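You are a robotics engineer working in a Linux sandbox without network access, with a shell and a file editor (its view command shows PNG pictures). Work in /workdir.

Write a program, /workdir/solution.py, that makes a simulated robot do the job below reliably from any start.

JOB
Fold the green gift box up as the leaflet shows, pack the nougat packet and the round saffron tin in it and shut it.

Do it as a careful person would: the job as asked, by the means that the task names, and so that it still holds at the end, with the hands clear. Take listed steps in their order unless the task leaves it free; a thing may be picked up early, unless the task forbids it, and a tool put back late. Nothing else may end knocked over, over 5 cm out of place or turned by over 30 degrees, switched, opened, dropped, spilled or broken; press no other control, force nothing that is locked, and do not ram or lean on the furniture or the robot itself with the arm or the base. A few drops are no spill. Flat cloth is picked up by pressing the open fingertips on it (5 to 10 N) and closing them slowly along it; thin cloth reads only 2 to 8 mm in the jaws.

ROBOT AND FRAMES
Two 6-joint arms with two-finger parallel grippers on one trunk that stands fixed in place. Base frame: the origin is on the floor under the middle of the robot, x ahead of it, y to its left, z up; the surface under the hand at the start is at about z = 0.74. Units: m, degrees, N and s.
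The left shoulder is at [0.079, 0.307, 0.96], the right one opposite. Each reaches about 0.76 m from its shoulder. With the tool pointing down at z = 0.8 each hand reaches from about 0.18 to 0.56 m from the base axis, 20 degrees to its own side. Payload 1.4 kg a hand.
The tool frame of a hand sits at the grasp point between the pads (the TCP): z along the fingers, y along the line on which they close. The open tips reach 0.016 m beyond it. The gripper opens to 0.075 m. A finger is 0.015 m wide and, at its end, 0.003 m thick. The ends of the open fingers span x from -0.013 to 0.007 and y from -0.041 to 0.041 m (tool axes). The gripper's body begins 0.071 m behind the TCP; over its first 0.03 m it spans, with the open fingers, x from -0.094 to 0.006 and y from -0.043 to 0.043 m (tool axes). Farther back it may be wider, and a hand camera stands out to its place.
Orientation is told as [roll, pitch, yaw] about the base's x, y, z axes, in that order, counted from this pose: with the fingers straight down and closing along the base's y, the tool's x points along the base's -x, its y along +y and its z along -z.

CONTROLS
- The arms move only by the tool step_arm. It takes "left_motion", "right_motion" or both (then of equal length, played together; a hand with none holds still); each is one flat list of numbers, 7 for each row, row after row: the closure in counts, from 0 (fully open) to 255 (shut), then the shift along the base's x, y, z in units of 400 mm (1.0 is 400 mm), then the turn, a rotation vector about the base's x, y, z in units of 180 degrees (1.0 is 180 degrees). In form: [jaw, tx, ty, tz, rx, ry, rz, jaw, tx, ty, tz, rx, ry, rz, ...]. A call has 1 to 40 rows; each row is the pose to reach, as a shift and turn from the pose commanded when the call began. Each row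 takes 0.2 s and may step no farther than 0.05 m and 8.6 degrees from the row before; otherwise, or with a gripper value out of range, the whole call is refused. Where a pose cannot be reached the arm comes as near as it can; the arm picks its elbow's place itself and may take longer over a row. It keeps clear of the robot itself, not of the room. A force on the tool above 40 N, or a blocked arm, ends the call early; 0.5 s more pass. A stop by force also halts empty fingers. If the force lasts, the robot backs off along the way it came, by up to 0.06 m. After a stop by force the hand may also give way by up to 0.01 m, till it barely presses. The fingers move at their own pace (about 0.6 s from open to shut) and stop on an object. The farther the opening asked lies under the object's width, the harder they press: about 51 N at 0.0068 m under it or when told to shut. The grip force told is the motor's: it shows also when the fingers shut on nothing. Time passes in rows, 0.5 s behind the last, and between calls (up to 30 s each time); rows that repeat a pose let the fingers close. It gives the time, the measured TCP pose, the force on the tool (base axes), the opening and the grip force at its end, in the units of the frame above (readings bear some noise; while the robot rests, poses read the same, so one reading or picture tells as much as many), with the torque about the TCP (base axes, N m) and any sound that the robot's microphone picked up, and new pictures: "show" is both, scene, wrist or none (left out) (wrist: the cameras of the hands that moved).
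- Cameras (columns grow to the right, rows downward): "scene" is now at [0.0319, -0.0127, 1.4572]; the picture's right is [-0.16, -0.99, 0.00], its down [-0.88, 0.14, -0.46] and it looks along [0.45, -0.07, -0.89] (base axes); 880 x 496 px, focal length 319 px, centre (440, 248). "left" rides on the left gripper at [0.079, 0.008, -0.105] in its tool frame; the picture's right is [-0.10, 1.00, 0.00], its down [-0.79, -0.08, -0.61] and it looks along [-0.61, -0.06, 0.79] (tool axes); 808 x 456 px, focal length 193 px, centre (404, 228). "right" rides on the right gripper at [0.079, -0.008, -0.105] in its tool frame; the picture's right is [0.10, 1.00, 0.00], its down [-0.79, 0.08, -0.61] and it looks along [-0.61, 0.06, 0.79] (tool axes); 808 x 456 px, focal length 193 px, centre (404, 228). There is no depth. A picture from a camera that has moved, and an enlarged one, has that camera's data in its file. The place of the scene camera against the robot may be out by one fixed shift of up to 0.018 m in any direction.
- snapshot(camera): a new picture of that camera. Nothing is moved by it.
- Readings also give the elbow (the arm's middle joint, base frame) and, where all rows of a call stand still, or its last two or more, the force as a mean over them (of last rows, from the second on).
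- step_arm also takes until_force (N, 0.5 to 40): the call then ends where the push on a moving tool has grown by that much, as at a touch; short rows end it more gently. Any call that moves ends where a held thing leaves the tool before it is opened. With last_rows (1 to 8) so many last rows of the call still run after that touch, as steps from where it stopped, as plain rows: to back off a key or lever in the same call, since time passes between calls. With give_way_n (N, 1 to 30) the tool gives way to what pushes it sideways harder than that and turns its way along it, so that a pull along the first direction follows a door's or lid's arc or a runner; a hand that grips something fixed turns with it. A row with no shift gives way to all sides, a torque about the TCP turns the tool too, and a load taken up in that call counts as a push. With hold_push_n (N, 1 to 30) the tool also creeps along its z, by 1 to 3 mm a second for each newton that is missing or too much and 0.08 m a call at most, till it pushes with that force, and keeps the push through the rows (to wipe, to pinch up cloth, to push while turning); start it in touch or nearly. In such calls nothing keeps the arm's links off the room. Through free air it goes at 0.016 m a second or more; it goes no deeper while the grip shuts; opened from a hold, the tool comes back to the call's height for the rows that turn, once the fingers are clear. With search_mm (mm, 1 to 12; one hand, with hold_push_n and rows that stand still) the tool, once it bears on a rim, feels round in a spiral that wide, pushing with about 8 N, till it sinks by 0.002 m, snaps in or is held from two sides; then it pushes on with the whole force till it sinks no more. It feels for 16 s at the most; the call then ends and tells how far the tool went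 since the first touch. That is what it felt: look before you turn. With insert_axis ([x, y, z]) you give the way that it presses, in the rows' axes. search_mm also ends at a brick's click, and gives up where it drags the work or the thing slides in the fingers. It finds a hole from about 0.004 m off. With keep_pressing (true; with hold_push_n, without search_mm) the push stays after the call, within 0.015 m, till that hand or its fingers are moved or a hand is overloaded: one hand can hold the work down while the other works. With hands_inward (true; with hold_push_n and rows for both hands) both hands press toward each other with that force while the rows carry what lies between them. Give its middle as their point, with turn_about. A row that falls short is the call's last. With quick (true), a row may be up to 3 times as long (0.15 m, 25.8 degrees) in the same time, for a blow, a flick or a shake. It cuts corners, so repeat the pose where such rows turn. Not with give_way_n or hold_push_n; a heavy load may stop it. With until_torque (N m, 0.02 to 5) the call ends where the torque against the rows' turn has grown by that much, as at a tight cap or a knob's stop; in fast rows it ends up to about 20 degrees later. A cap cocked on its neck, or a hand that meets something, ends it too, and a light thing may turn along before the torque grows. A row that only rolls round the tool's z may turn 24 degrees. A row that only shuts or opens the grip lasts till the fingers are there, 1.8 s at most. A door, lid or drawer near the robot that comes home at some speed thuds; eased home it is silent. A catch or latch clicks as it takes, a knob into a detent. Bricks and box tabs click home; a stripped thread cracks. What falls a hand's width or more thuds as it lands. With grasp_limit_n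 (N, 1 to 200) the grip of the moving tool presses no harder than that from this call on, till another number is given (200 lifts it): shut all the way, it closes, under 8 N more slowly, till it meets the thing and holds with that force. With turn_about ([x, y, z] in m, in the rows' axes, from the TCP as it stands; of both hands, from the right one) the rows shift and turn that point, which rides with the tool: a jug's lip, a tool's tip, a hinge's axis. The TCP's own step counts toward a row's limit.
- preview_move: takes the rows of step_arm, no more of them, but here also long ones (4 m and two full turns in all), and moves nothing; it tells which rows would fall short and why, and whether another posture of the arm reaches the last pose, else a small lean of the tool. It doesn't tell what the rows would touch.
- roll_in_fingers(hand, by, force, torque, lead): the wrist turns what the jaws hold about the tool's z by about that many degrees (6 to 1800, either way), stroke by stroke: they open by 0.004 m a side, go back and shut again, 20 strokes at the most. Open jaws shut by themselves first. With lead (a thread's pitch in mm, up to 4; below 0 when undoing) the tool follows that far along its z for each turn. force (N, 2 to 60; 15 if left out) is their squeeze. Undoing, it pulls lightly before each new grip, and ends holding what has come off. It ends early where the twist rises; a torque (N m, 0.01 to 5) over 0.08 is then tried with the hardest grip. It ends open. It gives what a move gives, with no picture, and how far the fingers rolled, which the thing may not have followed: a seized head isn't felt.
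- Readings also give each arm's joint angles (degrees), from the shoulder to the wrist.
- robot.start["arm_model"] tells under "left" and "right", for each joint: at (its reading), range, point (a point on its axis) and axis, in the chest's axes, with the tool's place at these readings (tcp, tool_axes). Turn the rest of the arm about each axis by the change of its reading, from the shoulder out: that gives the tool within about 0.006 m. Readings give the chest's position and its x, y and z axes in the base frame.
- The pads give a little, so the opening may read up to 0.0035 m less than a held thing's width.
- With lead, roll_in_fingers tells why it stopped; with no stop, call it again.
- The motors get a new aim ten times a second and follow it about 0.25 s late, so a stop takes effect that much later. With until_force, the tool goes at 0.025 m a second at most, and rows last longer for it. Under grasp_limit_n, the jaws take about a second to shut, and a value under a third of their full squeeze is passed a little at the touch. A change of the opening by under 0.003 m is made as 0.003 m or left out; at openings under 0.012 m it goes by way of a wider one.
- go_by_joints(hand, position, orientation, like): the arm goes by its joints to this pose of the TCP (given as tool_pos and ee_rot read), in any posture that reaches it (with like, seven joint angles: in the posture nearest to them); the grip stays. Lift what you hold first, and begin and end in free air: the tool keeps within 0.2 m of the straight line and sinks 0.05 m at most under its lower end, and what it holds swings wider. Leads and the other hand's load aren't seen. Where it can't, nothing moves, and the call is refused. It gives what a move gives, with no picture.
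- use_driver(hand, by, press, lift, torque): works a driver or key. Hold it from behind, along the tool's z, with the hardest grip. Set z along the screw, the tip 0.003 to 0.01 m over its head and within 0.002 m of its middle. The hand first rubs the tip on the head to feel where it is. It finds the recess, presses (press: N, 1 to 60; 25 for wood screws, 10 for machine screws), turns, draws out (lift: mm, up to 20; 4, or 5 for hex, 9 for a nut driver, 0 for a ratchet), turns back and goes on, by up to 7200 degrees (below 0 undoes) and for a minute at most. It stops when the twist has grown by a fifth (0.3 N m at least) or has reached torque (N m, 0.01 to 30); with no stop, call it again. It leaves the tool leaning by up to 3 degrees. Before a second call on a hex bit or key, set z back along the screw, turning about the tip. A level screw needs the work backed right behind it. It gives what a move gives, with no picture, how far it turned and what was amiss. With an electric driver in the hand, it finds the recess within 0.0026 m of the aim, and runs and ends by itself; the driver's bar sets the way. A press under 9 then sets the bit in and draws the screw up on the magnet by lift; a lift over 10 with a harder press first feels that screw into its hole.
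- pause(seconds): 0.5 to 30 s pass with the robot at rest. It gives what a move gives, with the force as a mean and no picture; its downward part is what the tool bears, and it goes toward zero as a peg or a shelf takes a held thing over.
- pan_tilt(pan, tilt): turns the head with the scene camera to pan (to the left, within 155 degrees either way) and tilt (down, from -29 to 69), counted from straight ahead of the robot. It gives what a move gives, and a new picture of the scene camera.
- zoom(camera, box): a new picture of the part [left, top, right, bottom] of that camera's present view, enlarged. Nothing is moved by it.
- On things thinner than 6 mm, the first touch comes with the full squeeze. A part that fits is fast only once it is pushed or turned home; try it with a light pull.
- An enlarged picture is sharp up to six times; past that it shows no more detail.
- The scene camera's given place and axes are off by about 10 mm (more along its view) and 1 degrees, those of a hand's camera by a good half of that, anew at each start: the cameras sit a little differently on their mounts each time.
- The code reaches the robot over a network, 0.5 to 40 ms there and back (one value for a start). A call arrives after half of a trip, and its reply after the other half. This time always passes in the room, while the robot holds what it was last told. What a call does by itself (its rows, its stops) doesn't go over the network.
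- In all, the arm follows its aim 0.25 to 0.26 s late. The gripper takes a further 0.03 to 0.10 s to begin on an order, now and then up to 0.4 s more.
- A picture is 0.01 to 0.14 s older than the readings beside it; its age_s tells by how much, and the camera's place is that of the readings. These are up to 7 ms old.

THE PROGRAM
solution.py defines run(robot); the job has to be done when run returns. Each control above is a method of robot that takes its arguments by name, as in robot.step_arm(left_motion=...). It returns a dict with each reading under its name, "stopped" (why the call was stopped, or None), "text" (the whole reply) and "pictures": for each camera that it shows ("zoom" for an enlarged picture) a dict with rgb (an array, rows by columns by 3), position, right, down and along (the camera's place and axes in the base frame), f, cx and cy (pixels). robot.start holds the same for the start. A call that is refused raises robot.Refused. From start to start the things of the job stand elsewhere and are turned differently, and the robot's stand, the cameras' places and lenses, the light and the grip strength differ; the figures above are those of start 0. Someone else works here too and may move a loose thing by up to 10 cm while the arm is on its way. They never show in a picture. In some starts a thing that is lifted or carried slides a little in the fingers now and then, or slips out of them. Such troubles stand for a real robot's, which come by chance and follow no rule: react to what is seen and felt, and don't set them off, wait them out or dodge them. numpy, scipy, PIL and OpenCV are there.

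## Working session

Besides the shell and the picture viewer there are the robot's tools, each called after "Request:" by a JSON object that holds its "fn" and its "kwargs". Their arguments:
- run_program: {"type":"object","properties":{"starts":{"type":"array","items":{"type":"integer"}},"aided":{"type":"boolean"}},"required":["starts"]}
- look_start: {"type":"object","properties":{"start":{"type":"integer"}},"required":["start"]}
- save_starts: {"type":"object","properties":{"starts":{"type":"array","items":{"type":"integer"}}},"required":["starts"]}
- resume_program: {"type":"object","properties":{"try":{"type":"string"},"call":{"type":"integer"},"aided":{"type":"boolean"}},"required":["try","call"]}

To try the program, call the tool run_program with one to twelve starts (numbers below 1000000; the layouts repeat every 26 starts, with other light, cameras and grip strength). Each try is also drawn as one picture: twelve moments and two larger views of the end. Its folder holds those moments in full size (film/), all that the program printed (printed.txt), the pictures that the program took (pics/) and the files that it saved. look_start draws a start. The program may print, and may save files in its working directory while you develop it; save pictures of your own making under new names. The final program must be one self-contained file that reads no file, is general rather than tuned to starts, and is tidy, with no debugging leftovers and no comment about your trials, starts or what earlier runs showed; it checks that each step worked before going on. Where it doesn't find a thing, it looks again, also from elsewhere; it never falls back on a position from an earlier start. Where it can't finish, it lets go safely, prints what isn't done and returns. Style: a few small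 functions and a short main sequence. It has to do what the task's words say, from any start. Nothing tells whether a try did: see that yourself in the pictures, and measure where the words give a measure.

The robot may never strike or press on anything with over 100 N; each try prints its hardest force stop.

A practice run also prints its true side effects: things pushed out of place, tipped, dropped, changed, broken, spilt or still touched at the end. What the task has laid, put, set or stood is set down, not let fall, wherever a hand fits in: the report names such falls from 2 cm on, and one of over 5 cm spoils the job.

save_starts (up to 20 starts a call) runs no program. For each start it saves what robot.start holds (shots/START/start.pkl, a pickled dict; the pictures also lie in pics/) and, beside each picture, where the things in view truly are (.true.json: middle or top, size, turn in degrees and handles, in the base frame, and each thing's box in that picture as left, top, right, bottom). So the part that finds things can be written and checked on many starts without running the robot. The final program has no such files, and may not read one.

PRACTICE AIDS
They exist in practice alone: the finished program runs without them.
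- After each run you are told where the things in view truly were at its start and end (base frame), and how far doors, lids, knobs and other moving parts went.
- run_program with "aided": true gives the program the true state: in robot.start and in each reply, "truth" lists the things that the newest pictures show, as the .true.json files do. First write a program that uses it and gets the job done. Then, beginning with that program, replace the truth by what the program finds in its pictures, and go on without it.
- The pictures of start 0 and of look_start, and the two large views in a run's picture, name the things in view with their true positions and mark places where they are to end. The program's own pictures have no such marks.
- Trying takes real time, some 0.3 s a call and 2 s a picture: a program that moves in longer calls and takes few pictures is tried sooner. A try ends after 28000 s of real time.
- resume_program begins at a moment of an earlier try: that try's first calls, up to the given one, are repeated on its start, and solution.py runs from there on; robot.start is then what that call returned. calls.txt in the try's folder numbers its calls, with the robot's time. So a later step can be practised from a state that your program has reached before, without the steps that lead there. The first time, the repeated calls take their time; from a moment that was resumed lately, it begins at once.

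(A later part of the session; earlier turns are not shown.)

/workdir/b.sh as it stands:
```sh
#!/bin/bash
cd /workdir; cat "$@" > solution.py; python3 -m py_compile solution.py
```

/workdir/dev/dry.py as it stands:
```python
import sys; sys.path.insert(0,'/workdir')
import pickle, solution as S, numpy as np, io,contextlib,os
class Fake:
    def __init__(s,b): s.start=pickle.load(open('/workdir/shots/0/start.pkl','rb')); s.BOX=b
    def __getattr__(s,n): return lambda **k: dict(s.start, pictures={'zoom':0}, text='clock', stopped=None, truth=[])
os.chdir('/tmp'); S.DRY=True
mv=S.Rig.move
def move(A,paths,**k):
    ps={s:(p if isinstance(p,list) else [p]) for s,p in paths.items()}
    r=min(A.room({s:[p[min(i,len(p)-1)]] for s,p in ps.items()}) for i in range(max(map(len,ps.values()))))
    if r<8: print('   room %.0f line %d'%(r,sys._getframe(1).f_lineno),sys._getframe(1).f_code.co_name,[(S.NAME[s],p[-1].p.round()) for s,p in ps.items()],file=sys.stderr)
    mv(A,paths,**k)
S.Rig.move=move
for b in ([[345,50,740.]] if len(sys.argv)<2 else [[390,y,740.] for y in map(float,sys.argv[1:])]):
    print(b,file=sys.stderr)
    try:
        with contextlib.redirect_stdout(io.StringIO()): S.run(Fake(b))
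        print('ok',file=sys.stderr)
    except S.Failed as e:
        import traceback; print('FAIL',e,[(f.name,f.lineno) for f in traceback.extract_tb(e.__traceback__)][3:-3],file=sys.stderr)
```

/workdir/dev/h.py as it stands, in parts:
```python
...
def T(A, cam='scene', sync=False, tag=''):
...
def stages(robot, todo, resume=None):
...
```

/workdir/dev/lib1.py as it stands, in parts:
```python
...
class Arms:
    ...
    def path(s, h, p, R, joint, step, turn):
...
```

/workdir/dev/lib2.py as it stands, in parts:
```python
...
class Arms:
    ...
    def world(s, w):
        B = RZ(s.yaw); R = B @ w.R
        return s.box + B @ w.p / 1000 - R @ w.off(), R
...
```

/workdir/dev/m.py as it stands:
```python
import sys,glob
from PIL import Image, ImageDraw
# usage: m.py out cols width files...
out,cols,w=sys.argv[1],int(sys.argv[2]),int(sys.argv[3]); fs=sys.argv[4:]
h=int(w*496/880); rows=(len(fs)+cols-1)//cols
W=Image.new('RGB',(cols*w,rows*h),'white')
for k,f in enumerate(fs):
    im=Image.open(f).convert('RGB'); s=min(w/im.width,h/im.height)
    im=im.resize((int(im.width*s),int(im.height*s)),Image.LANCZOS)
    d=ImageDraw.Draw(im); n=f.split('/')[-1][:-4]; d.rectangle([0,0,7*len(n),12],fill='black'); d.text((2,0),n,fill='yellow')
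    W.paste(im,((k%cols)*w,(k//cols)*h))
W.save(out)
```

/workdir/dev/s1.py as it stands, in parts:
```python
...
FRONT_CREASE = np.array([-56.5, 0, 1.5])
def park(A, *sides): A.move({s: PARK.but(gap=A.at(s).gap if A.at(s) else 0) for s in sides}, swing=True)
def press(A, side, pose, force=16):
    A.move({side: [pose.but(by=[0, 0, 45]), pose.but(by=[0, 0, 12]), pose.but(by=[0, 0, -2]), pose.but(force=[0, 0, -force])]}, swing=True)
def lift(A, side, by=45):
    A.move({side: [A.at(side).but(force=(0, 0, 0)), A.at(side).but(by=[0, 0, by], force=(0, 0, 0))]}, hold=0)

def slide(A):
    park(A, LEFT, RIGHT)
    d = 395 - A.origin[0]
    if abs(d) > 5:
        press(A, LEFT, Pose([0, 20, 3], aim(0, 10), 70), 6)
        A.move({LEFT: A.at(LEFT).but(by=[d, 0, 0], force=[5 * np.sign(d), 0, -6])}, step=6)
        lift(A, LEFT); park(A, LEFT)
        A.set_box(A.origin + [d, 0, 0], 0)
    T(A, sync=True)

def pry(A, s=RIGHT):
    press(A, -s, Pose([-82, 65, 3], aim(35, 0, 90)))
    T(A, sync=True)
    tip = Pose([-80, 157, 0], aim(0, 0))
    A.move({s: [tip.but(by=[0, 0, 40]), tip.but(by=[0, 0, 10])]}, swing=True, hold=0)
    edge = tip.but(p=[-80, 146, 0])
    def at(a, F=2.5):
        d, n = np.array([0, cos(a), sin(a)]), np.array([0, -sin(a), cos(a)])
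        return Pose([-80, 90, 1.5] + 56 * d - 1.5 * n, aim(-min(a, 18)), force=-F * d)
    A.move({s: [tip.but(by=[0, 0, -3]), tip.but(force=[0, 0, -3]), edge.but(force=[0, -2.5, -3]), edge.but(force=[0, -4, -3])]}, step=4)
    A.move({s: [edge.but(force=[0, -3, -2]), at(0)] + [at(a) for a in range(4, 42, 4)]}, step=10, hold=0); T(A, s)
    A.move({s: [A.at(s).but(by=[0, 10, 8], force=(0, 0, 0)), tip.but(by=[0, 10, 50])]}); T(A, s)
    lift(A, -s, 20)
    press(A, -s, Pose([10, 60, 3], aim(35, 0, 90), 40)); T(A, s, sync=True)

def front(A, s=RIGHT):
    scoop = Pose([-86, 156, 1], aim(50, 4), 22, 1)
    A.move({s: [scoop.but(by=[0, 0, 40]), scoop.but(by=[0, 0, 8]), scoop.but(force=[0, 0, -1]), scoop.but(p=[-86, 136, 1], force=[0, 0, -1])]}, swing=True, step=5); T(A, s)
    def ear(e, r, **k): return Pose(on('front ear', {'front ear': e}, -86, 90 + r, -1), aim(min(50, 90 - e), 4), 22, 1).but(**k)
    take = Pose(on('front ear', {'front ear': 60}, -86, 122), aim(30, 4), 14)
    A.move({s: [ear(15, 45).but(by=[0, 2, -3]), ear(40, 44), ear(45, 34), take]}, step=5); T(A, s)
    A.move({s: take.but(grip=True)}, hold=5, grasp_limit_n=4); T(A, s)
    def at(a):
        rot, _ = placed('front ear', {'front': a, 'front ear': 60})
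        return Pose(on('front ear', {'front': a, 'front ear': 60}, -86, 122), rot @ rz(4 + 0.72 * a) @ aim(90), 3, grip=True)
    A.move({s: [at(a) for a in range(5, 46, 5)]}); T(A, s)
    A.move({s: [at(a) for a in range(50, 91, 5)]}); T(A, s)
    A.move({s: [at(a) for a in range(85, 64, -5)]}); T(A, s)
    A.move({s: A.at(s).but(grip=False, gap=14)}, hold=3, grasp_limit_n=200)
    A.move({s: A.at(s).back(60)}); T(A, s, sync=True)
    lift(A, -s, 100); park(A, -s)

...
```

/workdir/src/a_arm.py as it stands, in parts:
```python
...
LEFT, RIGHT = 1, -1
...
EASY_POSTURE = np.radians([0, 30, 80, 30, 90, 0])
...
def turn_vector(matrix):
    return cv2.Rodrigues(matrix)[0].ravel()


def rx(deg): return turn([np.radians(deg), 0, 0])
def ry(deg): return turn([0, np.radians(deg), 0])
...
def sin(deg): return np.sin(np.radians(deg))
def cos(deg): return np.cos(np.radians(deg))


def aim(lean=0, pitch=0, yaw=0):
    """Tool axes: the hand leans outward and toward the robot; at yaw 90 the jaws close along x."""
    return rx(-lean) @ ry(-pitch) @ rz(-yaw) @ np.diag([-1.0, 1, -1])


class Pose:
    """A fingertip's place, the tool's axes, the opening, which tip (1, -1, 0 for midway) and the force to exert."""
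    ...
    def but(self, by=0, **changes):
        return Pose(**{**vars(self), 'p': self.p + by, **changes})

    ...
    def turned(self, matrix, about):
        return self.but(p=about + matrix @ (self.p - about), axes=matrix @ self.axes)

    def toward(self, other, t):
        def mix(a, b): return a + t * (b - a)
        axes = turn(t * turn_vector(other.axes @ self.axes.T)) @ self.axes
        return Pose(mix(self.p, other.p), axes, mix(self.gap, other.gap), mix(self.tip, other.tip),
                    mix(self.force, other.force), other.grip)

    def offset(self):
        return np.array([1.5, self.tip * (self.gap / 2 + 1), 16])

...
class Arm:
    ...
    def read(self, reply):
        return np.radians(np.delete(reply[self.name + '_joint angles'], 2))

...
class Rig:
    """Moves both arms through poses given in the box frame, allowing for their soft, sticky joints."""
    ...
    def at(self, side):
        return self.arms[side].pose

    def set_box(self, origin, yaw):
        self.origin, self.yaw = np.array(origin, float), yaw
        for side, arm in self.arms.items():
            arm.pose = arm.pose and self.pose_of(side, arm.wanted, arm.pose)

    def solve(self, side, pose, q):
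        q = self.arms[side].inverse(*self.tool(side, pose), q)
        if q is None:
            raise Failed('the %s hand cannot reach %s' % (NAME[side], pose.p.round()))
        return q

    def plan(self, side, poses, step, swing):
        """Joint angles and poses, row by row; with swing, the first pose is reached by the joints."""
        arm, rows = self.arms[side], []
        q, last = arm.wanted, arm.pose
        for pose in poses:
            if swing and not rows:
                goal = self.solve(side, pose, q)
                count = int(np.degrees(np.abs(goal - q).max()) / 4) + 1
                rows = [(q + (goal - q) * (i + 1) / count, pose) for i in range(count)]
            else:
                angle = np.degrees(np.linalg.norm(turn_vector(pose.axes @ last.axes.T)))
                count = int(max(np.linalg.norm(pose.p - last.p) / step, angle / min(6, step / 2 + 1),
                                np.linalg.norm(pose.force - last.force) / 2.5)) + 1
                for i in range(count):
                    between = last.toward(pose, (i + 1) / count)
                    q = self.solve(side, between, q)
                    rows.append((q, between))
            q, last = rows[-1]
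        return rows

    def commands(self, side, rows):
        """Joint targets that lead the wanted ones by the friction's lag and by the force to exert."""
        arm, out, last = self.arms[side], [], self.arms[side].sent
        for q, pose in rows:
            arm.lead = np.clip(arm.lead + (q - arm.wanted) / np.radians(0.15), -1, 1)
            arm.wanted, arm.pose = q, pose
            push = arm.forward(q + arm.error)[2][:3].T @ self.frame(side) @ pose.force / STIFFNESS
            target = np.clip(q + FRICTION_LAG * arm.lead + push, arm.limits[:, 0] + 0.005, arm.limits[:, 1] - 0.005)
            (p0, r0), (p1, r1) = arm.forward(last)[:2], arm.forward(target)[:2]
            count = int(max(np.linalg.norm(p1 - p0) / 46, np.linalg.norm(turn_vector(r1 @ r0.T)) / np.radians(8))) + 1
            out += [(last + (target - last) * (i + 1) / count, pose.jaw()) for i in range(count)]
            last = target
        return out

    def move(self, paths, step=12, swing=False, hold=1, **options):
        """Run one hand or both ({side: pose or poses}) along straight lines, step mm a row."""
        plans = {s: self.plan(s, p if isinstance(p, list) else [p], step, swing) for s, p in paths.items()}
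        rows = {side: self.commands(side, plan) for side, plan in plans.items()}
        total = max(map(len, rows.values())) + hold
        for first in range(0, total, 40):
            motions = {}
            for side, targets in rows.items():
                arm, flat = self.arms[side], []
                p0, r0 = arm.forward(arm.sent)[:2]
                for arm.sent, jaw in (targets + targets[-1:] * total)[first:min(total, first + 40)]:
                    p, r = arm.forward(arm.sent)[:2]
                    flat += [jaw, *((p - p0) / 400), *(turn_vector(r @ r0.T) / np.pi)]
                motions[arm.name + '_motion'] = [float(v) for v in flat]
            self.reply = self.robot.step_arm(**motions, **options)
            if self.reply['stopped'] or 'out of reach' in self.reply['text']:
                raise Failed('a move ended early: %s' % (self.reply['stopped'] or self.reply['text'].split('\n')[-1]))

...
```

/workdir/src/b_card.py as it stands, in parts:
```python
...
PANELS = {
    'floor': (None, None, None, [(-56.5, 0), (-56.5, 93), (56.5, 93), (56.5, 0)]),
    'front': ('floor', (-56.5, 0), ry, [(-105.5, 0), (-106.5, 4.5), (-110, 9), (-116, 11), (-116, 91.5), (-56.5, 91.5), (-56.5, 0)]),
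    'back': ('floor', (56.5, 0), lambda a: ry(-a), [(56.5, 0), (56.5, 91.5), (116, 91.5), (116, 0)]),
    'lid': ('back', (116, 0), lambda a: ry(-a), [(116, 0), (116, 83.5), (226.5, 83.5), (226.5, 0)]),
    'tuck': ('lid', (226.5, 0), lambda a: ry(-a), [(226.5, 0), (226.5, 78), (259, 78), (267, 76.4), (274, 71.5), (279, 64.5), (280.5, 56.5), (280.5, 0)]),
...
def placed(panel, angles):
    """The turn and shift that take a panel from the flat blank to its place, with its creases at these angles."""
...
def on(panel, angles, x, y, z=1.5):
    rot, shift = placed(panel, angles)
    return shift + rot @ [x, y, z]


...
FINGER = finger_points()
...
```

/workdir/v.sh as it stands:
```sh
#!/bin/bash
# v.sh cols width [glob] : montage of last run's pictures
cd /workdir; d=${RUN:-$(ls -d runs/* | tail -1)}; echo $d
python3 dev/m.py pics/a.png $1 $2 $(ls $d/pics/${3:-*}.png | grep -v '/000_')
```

View /workdir/pics/a.png

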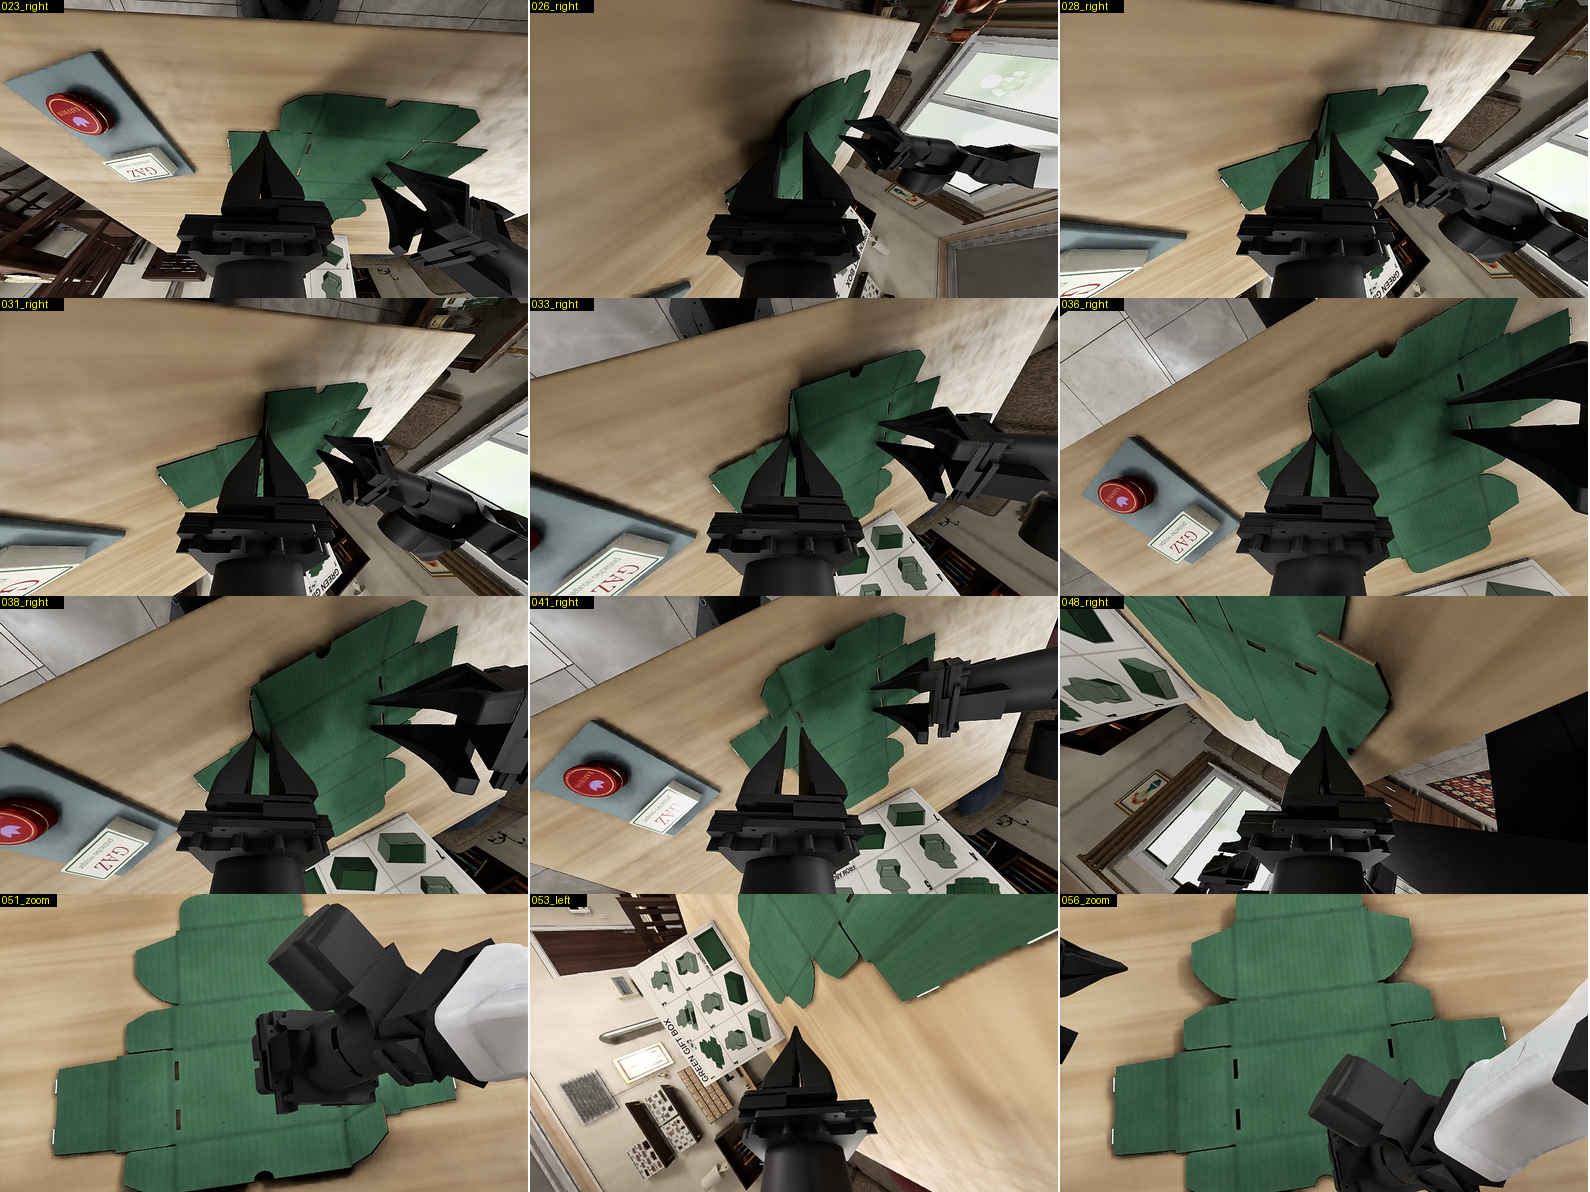

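```bash
cd /workdir; python3 - <<'E'
import re
s=open('src/a_arm.py').read()
old=s[s.index("    def plan(self, side, poses"):s.index("    def commands(self")]
new='''    def plan(self, paths, step, swing):
        """Joint angles and poses, row by row, for hands that keep in step; with swing, the first pose is reached by the joints."""
        rows = {side: [(self.arms[side].wanted, self.at(side))] for side in paths}
        for index, goals in enumerate(zip(*paths.values())):
            legs = [(side, goal, *rows[side][-1]) for side, goal in zip(paths, goals)]
            if swing and index == 0:
                changes = [self.solve(side, goal, q) - q for side, goal, q, _ in legs]
                count = int(np.degrees(np.abs(changes).max()) / 4) + 1
                for (side, goal, q, _), change in zip(legs, changes):
                    rows[side] += [(q + change * (i + 1) / count, goal) for i in range(count)]
                continue
            count = int(max(last.rows_to(goal, step) for _, goal, _, last in legs)) + 1
            for side, goal, q, last in legs:
                for i in range(count):
                    between = last.toward(goal, (i + 1) / count)
                    q = self.solve(side, between, q)
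                    rows[side].append((q, between))
        return {side: plan[1:] for side, plan in rows.items()}

'''
s=s.replace(old,new)
s=s.replace("plans = {s: self.plan(s, p if isinstance(p, list) else [p], step, swing) for s, p in paths.items()}","plans = self.plan({side: p if isinstance(p, list) else [p] for side, p in paths.items()}, step, swing)")
s=s.replace('''    def offset(self):''','''    def rows_to(self, other, step):
        angle = np.degrees(np.linalg.norm(turn_vector(other.axes @ self.axes.T)))
        return max(np.linalg.norm(other.p - self.p) / step, angle / min(6, step / 2 + 1),
                   np.linalg.norm(other.force - self.force) / 2.5, abs(other.gap - self.gap) / 15)

    def offset(self):''')
s=s.replace("return self.but(p=about + matrix @ (self.p - about), axes=matrix @ self.axes)","return self.but(p=about + matrix @ (self.p - about), axes=matrix @ self.axes)")
open('src/a_arm.py','w').write(s)
E
cat > dev/col.py <<'E'
"""offline clearance of a hand (left-hand notation) to the card"""
import sys; sys.path.insert(0,'/workdir')
import numpy as np, cv2, pickle
import solution as S
from solution import *
def box(x,y,z,d=7):
    g=np.stack(np.meshgrid(*[np.linspace(a,b,int((b-a)/d)+2) for a,b in (x,y,z)]),-1).reshape(-1,3)
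    return g[(np.isin(g[:,0],x))|np.isin(g[:,1],y)|np.isin(g[:,2],z)]
th=np.radians(np.arange(0,360,15))
BODY=np.vstack([box((-94,6),(-47,47),(-101,-71)), np.vstack([np.c_[-44+33*np.cos(th),33*np.sin(th),np.full(len(th),z)] for z in range(-190,-100,8)])])
c=box((-22,22),(-22,22),(-22,5)); CAM=np.vstack([c@ry(-37.6).T+[79,0,-105], box((0,70),(-12,12),(-140,-125))])
def parts(p):
    tcp=p.p-p.axes@p.offset(); F=FINGER[::1]
    out={}
    for n,s in (('f+',1),('f-',-1)):
        f=F[F[:,1]*s>0]; fi=f.copy(); fi[:,1]=s*np.interp(-f[:,2],[0,25,68],[0,0,4])
        out[n]=np.vstack([f,fi])+[1.5,s*p.gap/2,16]
    out['body']=BODY; out['cam']=CAM
    return {k:tcp+v@p.axes.T for k,v in out.items()}
def poly_d(pts,poly):
    a=np.array(poly,float); b=np.roll(a,-1,0); d=b-a; L=(d*d).sum(1)+1e-9
    t=np.clip(((pts[:,None]-a)*d).sum(2)/L,0,1); dist=np.linalg.norm(pts[:,None]-a-t[...,None]*d,axis=2).min(1)
    y=pts[:,1,None]; cross=((a[:,1]>y)!=(b[:,1]>y))&(pts[:,0,None]<a[:,0]+(y-a[:,1])*d[:,0]/np.where(d[:,1]==0,1,d[:,1]))
    return np.where(cross.sum(1)%2,0,dist)
def chk(p,ang,far=None,lim=6,skip=(),world=None):
    P=parts(p); res={}
    for k,v in P.items():
        z=(v if world is None else v@world[0].T+world[1])[:,2].min()
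        if z<lim: res['table/'+k]=z
        for sgn,an in ((1,ang),(-1,far or ang)):
            for n in PANELS:
                if n in skip and k[0]=='f': continue
                r,s=placed(n,an); q=(v*[1,sgn,1]-s)@r; q=q[np.abs(q[:,2]-1.5)<lim+2]
                if len(q):
                    d=np.hypot(poly_d(q[:,:2],PANELS[n][3]),q[:,2]-1.5).min()-1.5
                    key=('~' if sgn<0 and n not in('floor','front','back','lid','tuck') else '')+n+'/'+k
                    if d<lim: res[key]=min(d,res.get(key,99))
    return ' '.join('%s:%.0f'%kv for kv in res.items())
class F_: start=pickle.load(open('/workdir/shots/0/start.pkl','rb'))
RIG=Rig(F_)
def room(side,poses,x=400,ys=(50,150,250),other=None):
    o=[]
    for y in ys:
        RIG.origin=np.array([x,y,740.])
        RIG.arms[-side].wanted=np.radians([40*-side,0,100,70,90,0]) if other is None else RIG.solve(-side,other,EASY_POSTURE)
        o.append(int(RIG.room({side:poses})))
    return o
E
./b.sh src/a_arm.py src/b_card.py; cat > /tmp/t1.py <<'E'
import sys; sys.path.insert(0,'/workdir/dev')
from col import *
def ear(wall,a,e,phi,x=86,y=124,gap=3):
    sg=-1 if wall=='front' else 1; an={wall:a,wall+' ear':e}
    return Pose(on(wall+' ear',an,sg*x,y),placed(wall,an)[0]@aim(90-e,-sg*phi),gap),an
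for x in (395,415):
  print('x',x)
  for phi in (5,15,25):
    print(' R front ear phi',phi,[room(RIGHT,[ear('front',a,e,phi)[0]],x) for a,e in ((0,40),(0,60),(40,60),(50,60),(60,60))], chk(*ear('front',55,60,phi),skip=['front ear']))
  C=np.array([-56.5,0,1.5])
  for lean in (15,25,35):
    g=Pose([-56.5,35,37],aim(lean,0,90),3)
    print(' L wall lean',lean,[room(LEFT,[g.turned(ry(a-90),C)],x) for a in (45,55,65,105,117)],chk(g.turned(ry(27),C),{'front':117},skip=['front']))
    print(' R wall lean',lean,[room(RIGHT,[g.turned(ry(a-90),C)],x) for a in (45,55,65,90,105,117)])
  for phi in (0,10,20):
   for roll in (15,25):
    W=(rx(roll),np.array([0,-93,0])-rx(roll)@[0,-93,0])
    print(' R back phi',phi,roll,[room(RIGHT,[ear('back',a,0,phi)[0].turned(rx(roll),np.array([0,-93,0]))],x) for a in (0,45,90,117)], [chk(*ear('back',a,0,phi),skip=['back ear'],world=W) for a in (0,60,90,117)] if x==395 else '')
E
python3 /tmp/t1.py
```

```text
x 395
 R front ear phi 5 [[8, 8, 8], [8, 8, 8], [72, 77, 31], [22, 15, -99], [-99, -99, -99]] outer/f+:4 top/f+:4 table/body:5 inner/body:2
 R front ear phi 15 [[-11, -11, -11], [-11, -11, -11], [111, 87, 31], [72, 74, -99], [22, 12, -99]] 
 R front ear phi 25 [[-27, -27, -27], [-27, -27, -27], [86, 73, 23], [114, 79, 28], [68, 67, -99]] 
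 L wall lean 15 [[0, 0, -99], [30, 27, 3], [63, 56, 38], [116, 117, 90], [63, 65, 58]] 
 R wall lean 15 [[0, 0, 0], [18, -17, 7], [6, -44, -13], [0, -39, -99], [40, -4, -99], [39, -99, -99]]
 L wall lean 25 [[1, -99, -99], [30, 13, 8], [63, 43, 42], [139, 125, 72], [85, 74, 55]] 
 R wall lean 25 [[1, 1, 1], [30, -9, -12], [38, -28, -31], [32, -26, -29], [56, 0, -99], [82, -99, -99]]
 L wall lean 35 [[0, -99, -99], [31, 6, 21], [62, 37, 28], [147, 113, 53], [107, 80, 48]] 
 R wall lean 35 [[0, 2, 4], [32, 0, -16], [63, -14, -54], [68, -3, -27], [81, 23, -3], [104, 44, -99]]
 R back phi 0 15 [[43, 65, 90], [46, 71, 97], [49, 79, 107], [51, 83, 108]] ['', '', '', 'inner/body:-1']
 R back phi 0 25 [[74, 91, 111], [78, 97, 99], [82, 105, 68], [83, 109, 54]] ['', '', '', 'inner/body:-1']
 R back phi 10 15 [[38, 44, 63], [60, 71, 90], [78, 101, 87], [86, 116, 83]] ['', '', '', '']
 R back phi 10 25 [[67, 73, 73], [91, 101, 91], [111, 109, 50], [119, 94, 22]] ['', '', '', '']
 R back phi 20 15 [[-99, -99, -99], [58, 81, -99], [109, 126, 66], [122, 118, 48]] ['', '', '', '']
 R back phi 20 25 [[-99, -99, -99], [40, -99, -99], [141, 91, 31], [128, 66, -6]] ['', '', '', '']
x 415
 R front ear phi 5 [[28, 28, 28], [28, 28, 16], [57, 57, -99], [1, -99, -99], [-99, -99, -99]] outer/f+:4 top/f+:4 table/body:5 inner/body:2
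 R front ear phi 15 [[8, 8, 8], [8, 8, 8], [105, 95, 41], [57, 54, -99], [0, -99, -99]] 
 R front ear phi 25 [[-7, -7, -7], [-7, -7, -7], [104, 79, 32], [102, 89, 35], [53, 46, -99]] 
 L wall lean 15 [[20, 15, -99], [49, 38, 17], [82, 68, 52], [106, 108, 89], [49, 54, 48]] 
 R wall lean 15 [[20, 3, 12], [15, -32, -8], [14, -49, -28], [9, -36, -99], [48, -99, -99], [16, -99, -99]]
 L wall lean 25 [[12, 2, -99], [49, 25, 21], [82, 56, 55], [129, 117, 73], [72, 63, 45]] 
 R wall lean 25 [[16, 14, 5], [45, -14, -25], [44, -17, -35], [37, -15, -99], [70, 11, -99], [65, -99, -99]]
 L wall lean 35 [[0, -99, 10], [37, 20, 28], [74, 51, 34], [151, 111, 55], [94, 69, 39]] 
 R wall lean 35 [[3, 7, 9], [40, -2, -30], [77, -4, -65], [70, 2, -28], [91, 29, -99], [107, 58, -99]]
 R back phi 0 15 [[43, 63, 88], [45, 69, 94], [48, 76, 104], [49, 80, 110]] 
 R back phi 0 25 [[73, 89, 109], [77, 95, 109], [81, 103, 77], [82, 106, 64]] 
 R back phi 10 15 [[-99, 43, 61], [60, 70, 88], [78, 99, 93], [84, 113, 88]] 
 R back phi 10 25 [[52, 72, -99], [90, 100, -99], [110, 121, 59], [116, 101, 34]] 
 R back phi 20 15 [[-99, -99, -99], [28, 63, -99], [108, 124, 73], [120, 122, 55]] 
 R back phi 20 25 [[-99, -99, -99], [-99, -99, -99], [140, 106, 43], [124, 73, 8]] 
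```

```bash
cd /workdir; sed -i 's/np.radians(\[40\*-side,0,100,70,90,0\])/np.radians([-60,0,100,70,90,0])/' dev/col.py; python3 /tmp/t1.py | grep -v "L wall\|back phi 20"; python3 -c "
import sys; sys.path.insert(0,'/workdir/dev')
from col import *
print(np.degrees(RIG.arms[1].limits))"
```

```text
x 395
 R front ear phi 5 [[8, 8, 8], [8, 8, 8], [72, 77, 31], [22, 15, -99], [-99, -99, -99]] outer/f+:4 top/f+:4 table/body:5 inner/body:2
 R front ear phi 15 [[-11, -11, -11], [-11, -11, -11], [111, 111, 103], [72, 74, -99], [22, 12, -99]] 
 R front ear phi 25 [[-27, -27, -27], [-27, -27, -27], [86, 86, 86], [114, 116, 92], [68, 67, -99]] 
 R wall lean 15 [[0, 0, 0], [30, 30, 30], [63, 63, 63], [125, 121, -99], [100, 38, -99], [39, -99, -99]]
 R wall lean 25 [[1, 1, 1], [30, 30, 30], [63, 63, 63], [125, 125, 83], [137, 111, -99], [82, -99, -99]]
 R wall lean 35 [[0, 2, 4], [32, 32, 32], [63, 63, 63], [125, 125, 125], [147, 147, 79], [122, 113, -99]]
 R back phi 0 15 [[43, 65, 90], [46, 71, 97], [49, 79, 107], [51, 83, 114]] ['', '', '', 'inner/body:-1']
 R back phi 0 25 [[74, 91, 111], [78, 97, 118], [82, 105, 128], [83, 109, 134]] ['', '', '', 'inner/body:-1']
 R back phi 10 15 [[38, 44, 63], [60, 71, 90], [78, 101, 124], [86, 116, 144]] ['', '', '', '']
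 R back phi 10 25 [[67, 73, 73], [91, 101, 91], [111, 130, 148], [119, 144, 165]] ['', '', '', '']
x 415
 R front ear phi 5 [[28, 28, 28], [28, 28, 28], [57, 57, -99], [1, -99, -99], [-99, -99, -99]] outer/f+:4 top/f+:4 table/body:5 inner/body:2
 R front ear phi 15 [[8, 8, 8], [8, 8, 8], [105, 108, 80], [57, 54, -99], [0, -99, -99]] 
 R front ear phi 25 [[-7, -7, -7], [-7, -7, -7], [104, 104, 104], [102, 101, 65], [53, 46, -99]] 
 R wall lean 15 [[20, 19, 17], [49, 49, 49], [82, 82, 82], [145, 111, -99], [88, -99, -99], [16, -99, -99]]
 R wall lean 25 [[16, 20, 20], [49, 49, 49], [82, 82, 82], [145, 145, -99], [126, 95, -99], [65, -99, -99]]
 R wall lean 35 [[3, 7, 10], [40, 44, 48], [77, 81, 83], [145, 145, 145], [155, 152, -99], [107, 91, -99]]
 R back phi 0 15 [[43, 63, 88], [45, 69, 94], [48, 76, 104], [49, 80, 110]] 
 R back phi 0 25 [[73, 89, 109], [77, 95, 116], [81, 103, 125], [82, 106, 130]] 
 R back phi 10 15 [[-99, 43, 61], [60, 70, 88], [78, 99, 121], [84, 113, 139]] 
 R back phi 10 25 [[52, 72, -99], [90, 100, -99], [110, 128, 145], [116, 141, 162]] 
[[-148.  173.]
 [ -88.  118.]
 [   2.  175.]
 [ -88.   88.]
 [   2.  178.]
 [-118.  118.]]
```

```bash
cd /workdir; python3 - <<'E'
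s=open('dev/s1.py').read()
s=s[:s.index('def front(')]
s+='''def ear_grip(wall, angle, ear, slant, **more):
    angles = {wall: angle, wall + ' ear': ear}
    sign = 1 if wall == 'back' else -1
    return Pose(on(wall + ' ear', angles, sign * 87, 123), placed(wall, angles)[0] @ aim(90 - ear, -sign * slant), 3, grip=True).but(**more)

def wall_grip(angle, **more):
    return Pose([-56.5, 35, 36], aim(28, 0, 90), 3, grip=True).turned(ry(angle - 90), FRONT_CREASE).but(**more)

def rolled(pose, side, roll):
    """A pose that rides with the box when its right side is raised (left for negative angles)."""
    return pose.turned(rx(-roll * side), np.array([0, 93 * np.sign(roll) * side, 0]))

def pinch(A, s, force=30):
    A.move({s: A.at(s).but(grip=True, gap=3)}, hold=5, grasp_limit_n=force)

def let_go(A, s, gap=24, back=60):
    A.move({s: A.at(s).but(grip=False, gap=gap, force=(0, 0, 0))}, hold=3)
    A.move({s: A.at(s).back(back)}, hold=0)

def front(A, s=RIGHT):
    scoop = Pose([-86, 156, 1], aim(50, 12), 22, 1)
    A.move({s: [scoop.but(by=[0, 0, 40]), scoop.but(by=[0, 0, 8]), scoop.but(force=[0, 0, -1]), scoop.but(p=[-86, 136, 1], force=[0, 0, -1])]}, swing=True, step=5)
    def ear(e, r, **k): return Pose(on('front ear', {'front ear': e}, -86, 90 + r, -1), aim(min(50, 90 - e), 12), 22, 1).but(**k)
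    A.move({s: [ear(15, 45).but(by=[0, 2, -3]), ear(40, 44), ear(45, 34), ear_grip('front', 0, 60, 13, gap=14, grip=False)]}, step=5)
    pinch(A, s); T(A, s)
    A.move({s: [ear_grip('front', a, 60, 13, force=[0, 0, -2]) for a in range(6, 49, 6)]}); T(A, s)
    lift(A, -s, 70)
    take = Pose(wall_grip(48).p, wall_grip(60).axes, 40)
    A.move({-s: [take.back(60), take]}, swing=True); T(A, -s)
    pinch(A, -s); T(A, -s)
    let_go(A, s, 40, 70); T(A, s)
    A.move({-s: [wall_grip(a, force=[0, 0, -3]) for a in range(60, 118, 8)] + [wall_grip(119, force=[0, 0, -3])]}); T(A, s)
    A.move({-s: [wall_grip(a) for a in range(114, 89, -8)]}); T(A, s, sync=True)

def back(A, s=RIGHT):
    roll = 20 * -s
    A.move({-s: [rolled(wall_grip(90), -s, roll * t) for t in (.25, .5, .75, 1)]}); T(A, s)
    take = rolled(ear_grip('back', 0, 0, 8, grip=False, gap=45), s, roll)
    A.move({s: [take.back(60), take]}, swing=True); T(A, s)
    pinch(A, s); T(A, s)
    A.move({s: [rolled(ear_grip('back', a, 0, 8), s, roll) for a in range(6, 91, 6)]}); T(A, s)
    A.move({s: [rolled(ear_grip('back', a, 0, 8), s, roll) for a in range(96, 121, 6)], -s: [rolled(wall_grip(a), -s, roll) for a in (87, 84, 81, 78, 75)]}); T(A, s)
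    A.move({s: [rolled(ear_grip('back', a, 0, 8), s, roll) for a in range(114, 89, -6)], -s: [rolled(wall_grip(a), -s, roll) for a in (78, 81, 84, 87, 90)]}); T(A, s)
    let_go(A, s, 30, 70)
    A.move({-s: [rolled(wall_grip(90), -s, roll * t) for t in (.75, .5, .25, 0)]}); T(A, s); T(A, sync=True)

def run(robot):
    stages(robot, [front, back], ('023_start0', 'pry'))
'''
open('dev/s1.py','w').write(s)
E
./b.sh src/a_arm.py src/b_card.py dev/h.py dev/s1.py; python3 dev/dry.py
```

```text
[345, 50, 740.0]
   room -30 line 403 front [('right', array([-86., 136.,   1.]))]
   room -29 line 405 front [('right', array([-87., 106.,  30.]))]
   room -29 line 395 pinch [('right', array([-87., 106.,  30.]))]
   room -14 line 407 front [('right', array([-56., 106.,  43.]))]
ok
```

```bash
cd /workdir; python3 - <<'E'
s=open('dev/s1.py').read()
a=s.index('def slide(');b=s.index('def ear_grip')
s=s[:a]+'''def slide(A):
    park(A, LEFT, RIGHT)
    press(A, LEFT, Pose([0, 0, 3], aim(0, 10), 70), 6)
    d = 410 - A.origin[0]
    A.move({LEFT: A.at(LEFT).but(by=[d + 8 * np.sign(d), 0, 0], force=[5 * np.sign(d), 0, -6])}, step=6)
    lift(A, LEFT); park(A, LEFT)
    A.set_box(A.origin + [d, 0, 0], 0)
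    T(A, sync=True)

def pry(A, s=RIGHT):
    press(A, -s, Pose([-12, 50, 3], aim(30, 0, 90), 70))
    T(A, sync=True)
    tip = Pose([-80, 157, 0], aim(0, 0))
    A.move({s: [tip.but(by=[0, 0, 40]), tip.but(by=[0, 0, 10])]}, swing=True, hold=0)
    edge = tip.but(p=[-80, 146, 0])
    def at(a, F=2.5):
        d, n = np.array([0, cos(a), sin(a)]), np.array([0, -sin(a), cos(a)])
        return Pose([-80, 90, 1.5] + 56 * d - 1.5 * n, aim(-min(a, 18)), force=-F * d)
    A.move({s: [tip.but(by=[0, 0, -3]), tip.but(force=[0, 0, -3]), edge.but(force=[0, -2.5, -3]), edge.but(force=[0, -4, -3])]}, step=4)
    A.move({s: [edge.but(force=[0, -3, -2]), at(0)] + [at(a) for a in range(4, 42, 4)]}, step=10, hold=0); T(A, s)
    A.move({s: [A.at(s).but(by=[0, 10, 8], force=(0, 0, 0)), tip.but(by=[0, 10, 50])]}); T(A, s, sync=True)

'''+s[b:]
s=s.replace("[front, back], ('023_start0', 'pry')","[slide, pry, front, back]")
open('dev/s1.py','w').write(s)
E
./b.sh src/a_arm.py src/b_card.py dev/h.py dev/s1.py; python3 dev/dry.py
```

```text
[345, 50, 740.0]
   room 6 line 402 front [('right', array([-87., 106.,  30.]))]
   room 6 line 392 pinch [('right', array([-87., 106.,  30.]))]
   room -99 line 417 back [('right', array([ 87., 109.,  75.]))]
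FAIL the right hand cannot reach [ 95. 165.  96.] [('back', 417), ('move', 12)]
```

```bash
cd /workdir; sed -i "s/ear_grip('back', \([a0]\), 0, 8/ear_grip('back', \1, 0, 2/; s/A.move({s: \[take.back(60), take\]}, swing=True); T(A, s)/A.move({s: [take.back(45), take]}, swing=True); T(A, s)/" dev/s1.py; ./b.sh src/a_arm.py src/b_card.py dev/h.py dev/s1.py; python3 dev/dry.py; python3 dev/dry.py 150 250
```

```text
[345, 50, 740.0]
   room 6 line 402 front [('right', array([-87., 106.,  30.]))]
   room 6 line 392 pinch [('right', array([-87., 106.,  30.]))]
ok
[390, 150.0, 740.0]
   room 6 line 402 front [('right', array([-87., 106.,  30.]))]
   room 6 line 392 pinch [('right', array([-87., 106.,  30.]))]
ok
[390, 250.0, 740.0]
   room -99 line 376 pry [('right', array([-80., 134.,  36.]))]
FAIL the right hand cannot reach [-80. 146.   8.] [('pry', 376), ('move', 12)]
```

Request:
{"fn": "run_program", "kwargs": {"starts": [0], "aided": true}}

```text
start 0: the program ran to its end; ended at 94 s after 49 calls; force stops 0; side effects: gift box front is still touched; picture: runs/025_start0/film.png
truly, at the start (base frame, m): green gift box middle [0.345, 0.05, 0.741], turned -90.0 degrees; nougat packet middle [0.385, -0.315, 0.756], turned -75.0 degrees; green gift box inside top [0.349, 0.05, 0.743], turned -90.0 degrees; round saffron tin middle [0.296, -0.338, 0.756], turned -75.0 degrees; sweets board middle [0.339, -0.327, 0.744], turned -75.0 degrees; green gift box left inner wall middle [0.345, 0.238, 0.741], turned to 0.0 degrees (shut 90.0, open 0.0); green gift box left wall top middle [0.345, 0.206, 0.741], turned to 0.0 degrees (shut 90.0, open 0.0); green gift box right inner wall middle [0.345, -0.138, 0.741], turned to 0.0 degrees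 (shut 90.0, open 0.0); green gift box left outer wall middle [0.345, 0.173, 0.741], turned to -0.0 degrees (shut 90.0, open 0.0); green gift box right wall top middle [0.345, -0.106, 0.741], turned to 0.0 degrees (shut 90.0, open 0.0); green gift box left front ear middle [0.26, 0.165, 0.741], turned to -0.0 degrees (shut 90.0, open 0.0); green gift box right outer wall middle [0.345, -0.073, 0.741], turned to -0.0 degrees (shut 90.0, open 0.0); green gift box left back ear middle [0.43, 0.165, 0.741], turned to 0.0 degrees (shut 90.0, open 0.0); green gift box right back ear middle [0.43, -0.065, 0.741], turned to 0.0 degrees (shut 90.0, open 0.0); green gift box right front ear middle [0.26, -0.065, 0.741], turned to -0.0 degrees (shut 90.0, open 0.0); green gift box right lid wing middle [0.516, -0.054, 0.741], turned to 0.0 degrees (shut 90.0, open 0.0)
truly, at the end (base frame, m): green gift box middle [0.403, 0.042, 0.75], turned -93.0 degrees; nougat packet middle [0.385, -0.315, 0.756], turned -75.0 degrees; green gift box inside top [0.407, 0.042, 0.752], turned -93.0 degrees; round saffron tin middle [0.296, -0.338, 0.756], turned -75.0 degrees; green gift box front wall middle [0.346, 0.043, 0.779], turned to 87.9 degrees (shut 90.0, open 0.0); green gift box left front ear middle [0.352, 0.157, 0.788], turned to -0.4 degrees (shut 90.0, open 0.0); green gift box left outer wall middle [0.41, 0.165, 0.761], turned to 0.8 degrees (shut 90.0, open 0.0); green gift box left wall top middle [0.412, 0.197, 0.764], turned to 1.3 degrees (shut 90.0, open 0.0); green gift box right wall top middle [0.395, -0.113, 0.742], turned to 0.4 degrees (shut 90.0, open 0.0); green gift box right inner wall middle [0.394, -0.145, 0.742], turned to 0.1 degrees (shut 90.0,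 open 0.0); green gift box right back ear middle [0.482, -0.077, 0.742], turned to 3.9 degrees (shut 90.0, open 0.0); green gift box right outer wall middle [0.397, -0.08, 0.742], turned to 4.4 degrees (shut 90.0, open 0.0); green gift box right front ear middle [0.353, -0.068, 0.769], turned to 31.9 degrees (shut 90.0, open 0.0); green gift box back wall middle [0.49, 0.038, 0.75], turned to 0.7 degrees (shut 90.0, open 0.0); green gift box left inner wall middle [0.413, 0.229, 0.769], turned to 1.3 degrees (shut 90.0, open 0.0); green gift box left back ear middle [0.494, 0.152, 0.761], turned to 1.3 degrees (shut 90.0, open 0.0)
truly, parts that move: green gift box left inner wall turns from 90 (shut) to 0 (open) degrees: 0 at the start, 0 to 4.4 on the way, 1.3 at the end; green gift box left wall top turns from 90 (shut) to 0 (open) degrees: 0 at the start, 0 to 6.5 on the way, 1.3 at the end; green gift box right inner wall turns from 90 (shut) to 0 (open) degrees: 0 at the start, -0.7 to 4.2 on the way, 0.1 at the end; green gift box left outer wall turns from 90 (shut) to 0 (open) degrees: -0 at the start, -0 to 2.6 on the way, 0.8 at the end; green gift box right wall top turns from 90 (shut) to 0 (open) degrees: 0 at the start, -1 to 7 on the way, 0.4 at the end; green gift box left front ear turns from 90 (shut) to 0 (open) degrees: -0 at the start, -0.7 to 0.3 on the way, -0.4 at the end; green gift box right outer wall turns from 90 (shut) to 0 (open) degrees: -0 at the start, -14.4 to 4.4 on the way, 4.4 at the end; green gift box left back ear turns from 90 (shut) to 0 (open) degrees: 0 at the start, 0 to 1.5 on the way, 1.3 at the end
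T6  box [-12.  -1.   1.] -2.0 tilt 0 | l[-0.  1.  1.] w70 r[-1. -1. -2.] w0
== slide ends at call 6
T8  box [0. 0. 1.] 0.0 tilt 0 | l[-5.  2. -0.] w70 r[-1. -1. -2.] w0
T12  RFE=6 box [0. 0. 1.] 0.0 tilt 0 | l[-6.  2. -0.] w70 r[  3. -11.  -7.] w0
T14  RFE=6 box [0. 0. 1.] 0.0 tilt 0 | l[-6.  3. -1.] w70 r[-1.  1. -2.] w0
== pry ends at call 14
T18  RFE=60 box [0. 0. 2.] 0.0 tilt 0 | l[-6.  2. -0.] w70 r[ 1. -0. -1.] w2
T20  FW=48 RFE=61 box [0. 0. 1.] 0.0 tilt 0 | l[-6.  3. -1.] w70 r[-3.  3. -4.] w2
T23  FW=47 RFE=60 box [1. 0. 2.] 1.0 tilt 0 | l[-1.  2. -4.] w40 r[-1.  4. -4.] w2
T25  FW=50 RFE=60 box [ 3. -3.  3.] 0.0 tilt 1 | l[6. 1. 0.] w4 r[ 2.  5. -2.] w2
T28  FW=55 RFE=33 box [ 3. -4.  3.] 0.0 tilt 1 | l[ 7. -1.  2.] w3 r[ 2.  0. -3.] w40
T30  FW=113 LOW=2 RFE=34 RIW=4 ROW=-14 RWT=7 box [ 21. -14.   8.] -1.0 tilt 3 | l[16. -9.  2.] w3 r[ 1.  2. -0.] w40
T32  FW=88 RFE=32 box [-1.  1.  3.] 0.0 tilt 2 | l[-3.  2. -3.] w3 r[ 1.  1. -0.] w40
== front ends at call 32
T34  FW=89 LIW=4 LOW=3 LWT=6 RFE=32 box [ 5. 12. 34.] 0.0 tilt 13 | l[ 3.  3. -0.] w3 r[ 1.  2. -0.] w40
T36  FW=87 LIW=4 LOW=3 LWT=5 RFE=32 ROW=-2 box [ 5. 13. 31.] 0.0 tilt 12 | l[3. 2. 0.] w2 r[2. 0. 2.] w44
T38  FW=87 LIW=4 LOW=2 LWT=5 RFE=32 ROW=-2 box [ 5. 13. 31.] 0.0 tilt 12 | l[ 3.  2. -0.] w2 r[1. 0. 1.] w0
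T40  FW=87 LIW=4 LOW=2 LWT=5 RFE=32 ROW=-2 box [ 5. 13. 31.] 0.0 tilt 12 | l[ 2.  3. -1.] w2 r[-1.  1. -5.] w0
T42  FW=75 LIW=4 LOW=2 LWT=6 RFE=32 ROW=-2 box [ 4. 14. 32.] 2.0 tilt 12 | l[ 1.  1. -1.] w2 r[-3.  2. -5.] w0
T44  FW=86 LIW=4 LOW=2 LWT=5 RFE=32 ROW=-2 box [ 8. 12. 30.] -1.0 tilt 11 | l[ 5.  2. -1.] w2 r[-1. -1.  1.] w0
T48  FW=88 RBE=4 RFE=32 ROW=4 box [ 6. -8. 10.] -1.0 tilt 5 | l[ 5. -9.  5.] w3 r[-2.  2. -5.] w30
T49  FW=88 RBE=4 RFE=32 ROW=4 box [ 6. -8. 10.] -1.0 tilt 5 | l[ 5. -9.  5.] w3 r[-2.  2. -5.] w30
== back ends at call 49
```

```bash
cd /workdir; ./v.sh 4 400
```

```text
runs/025_start0
```

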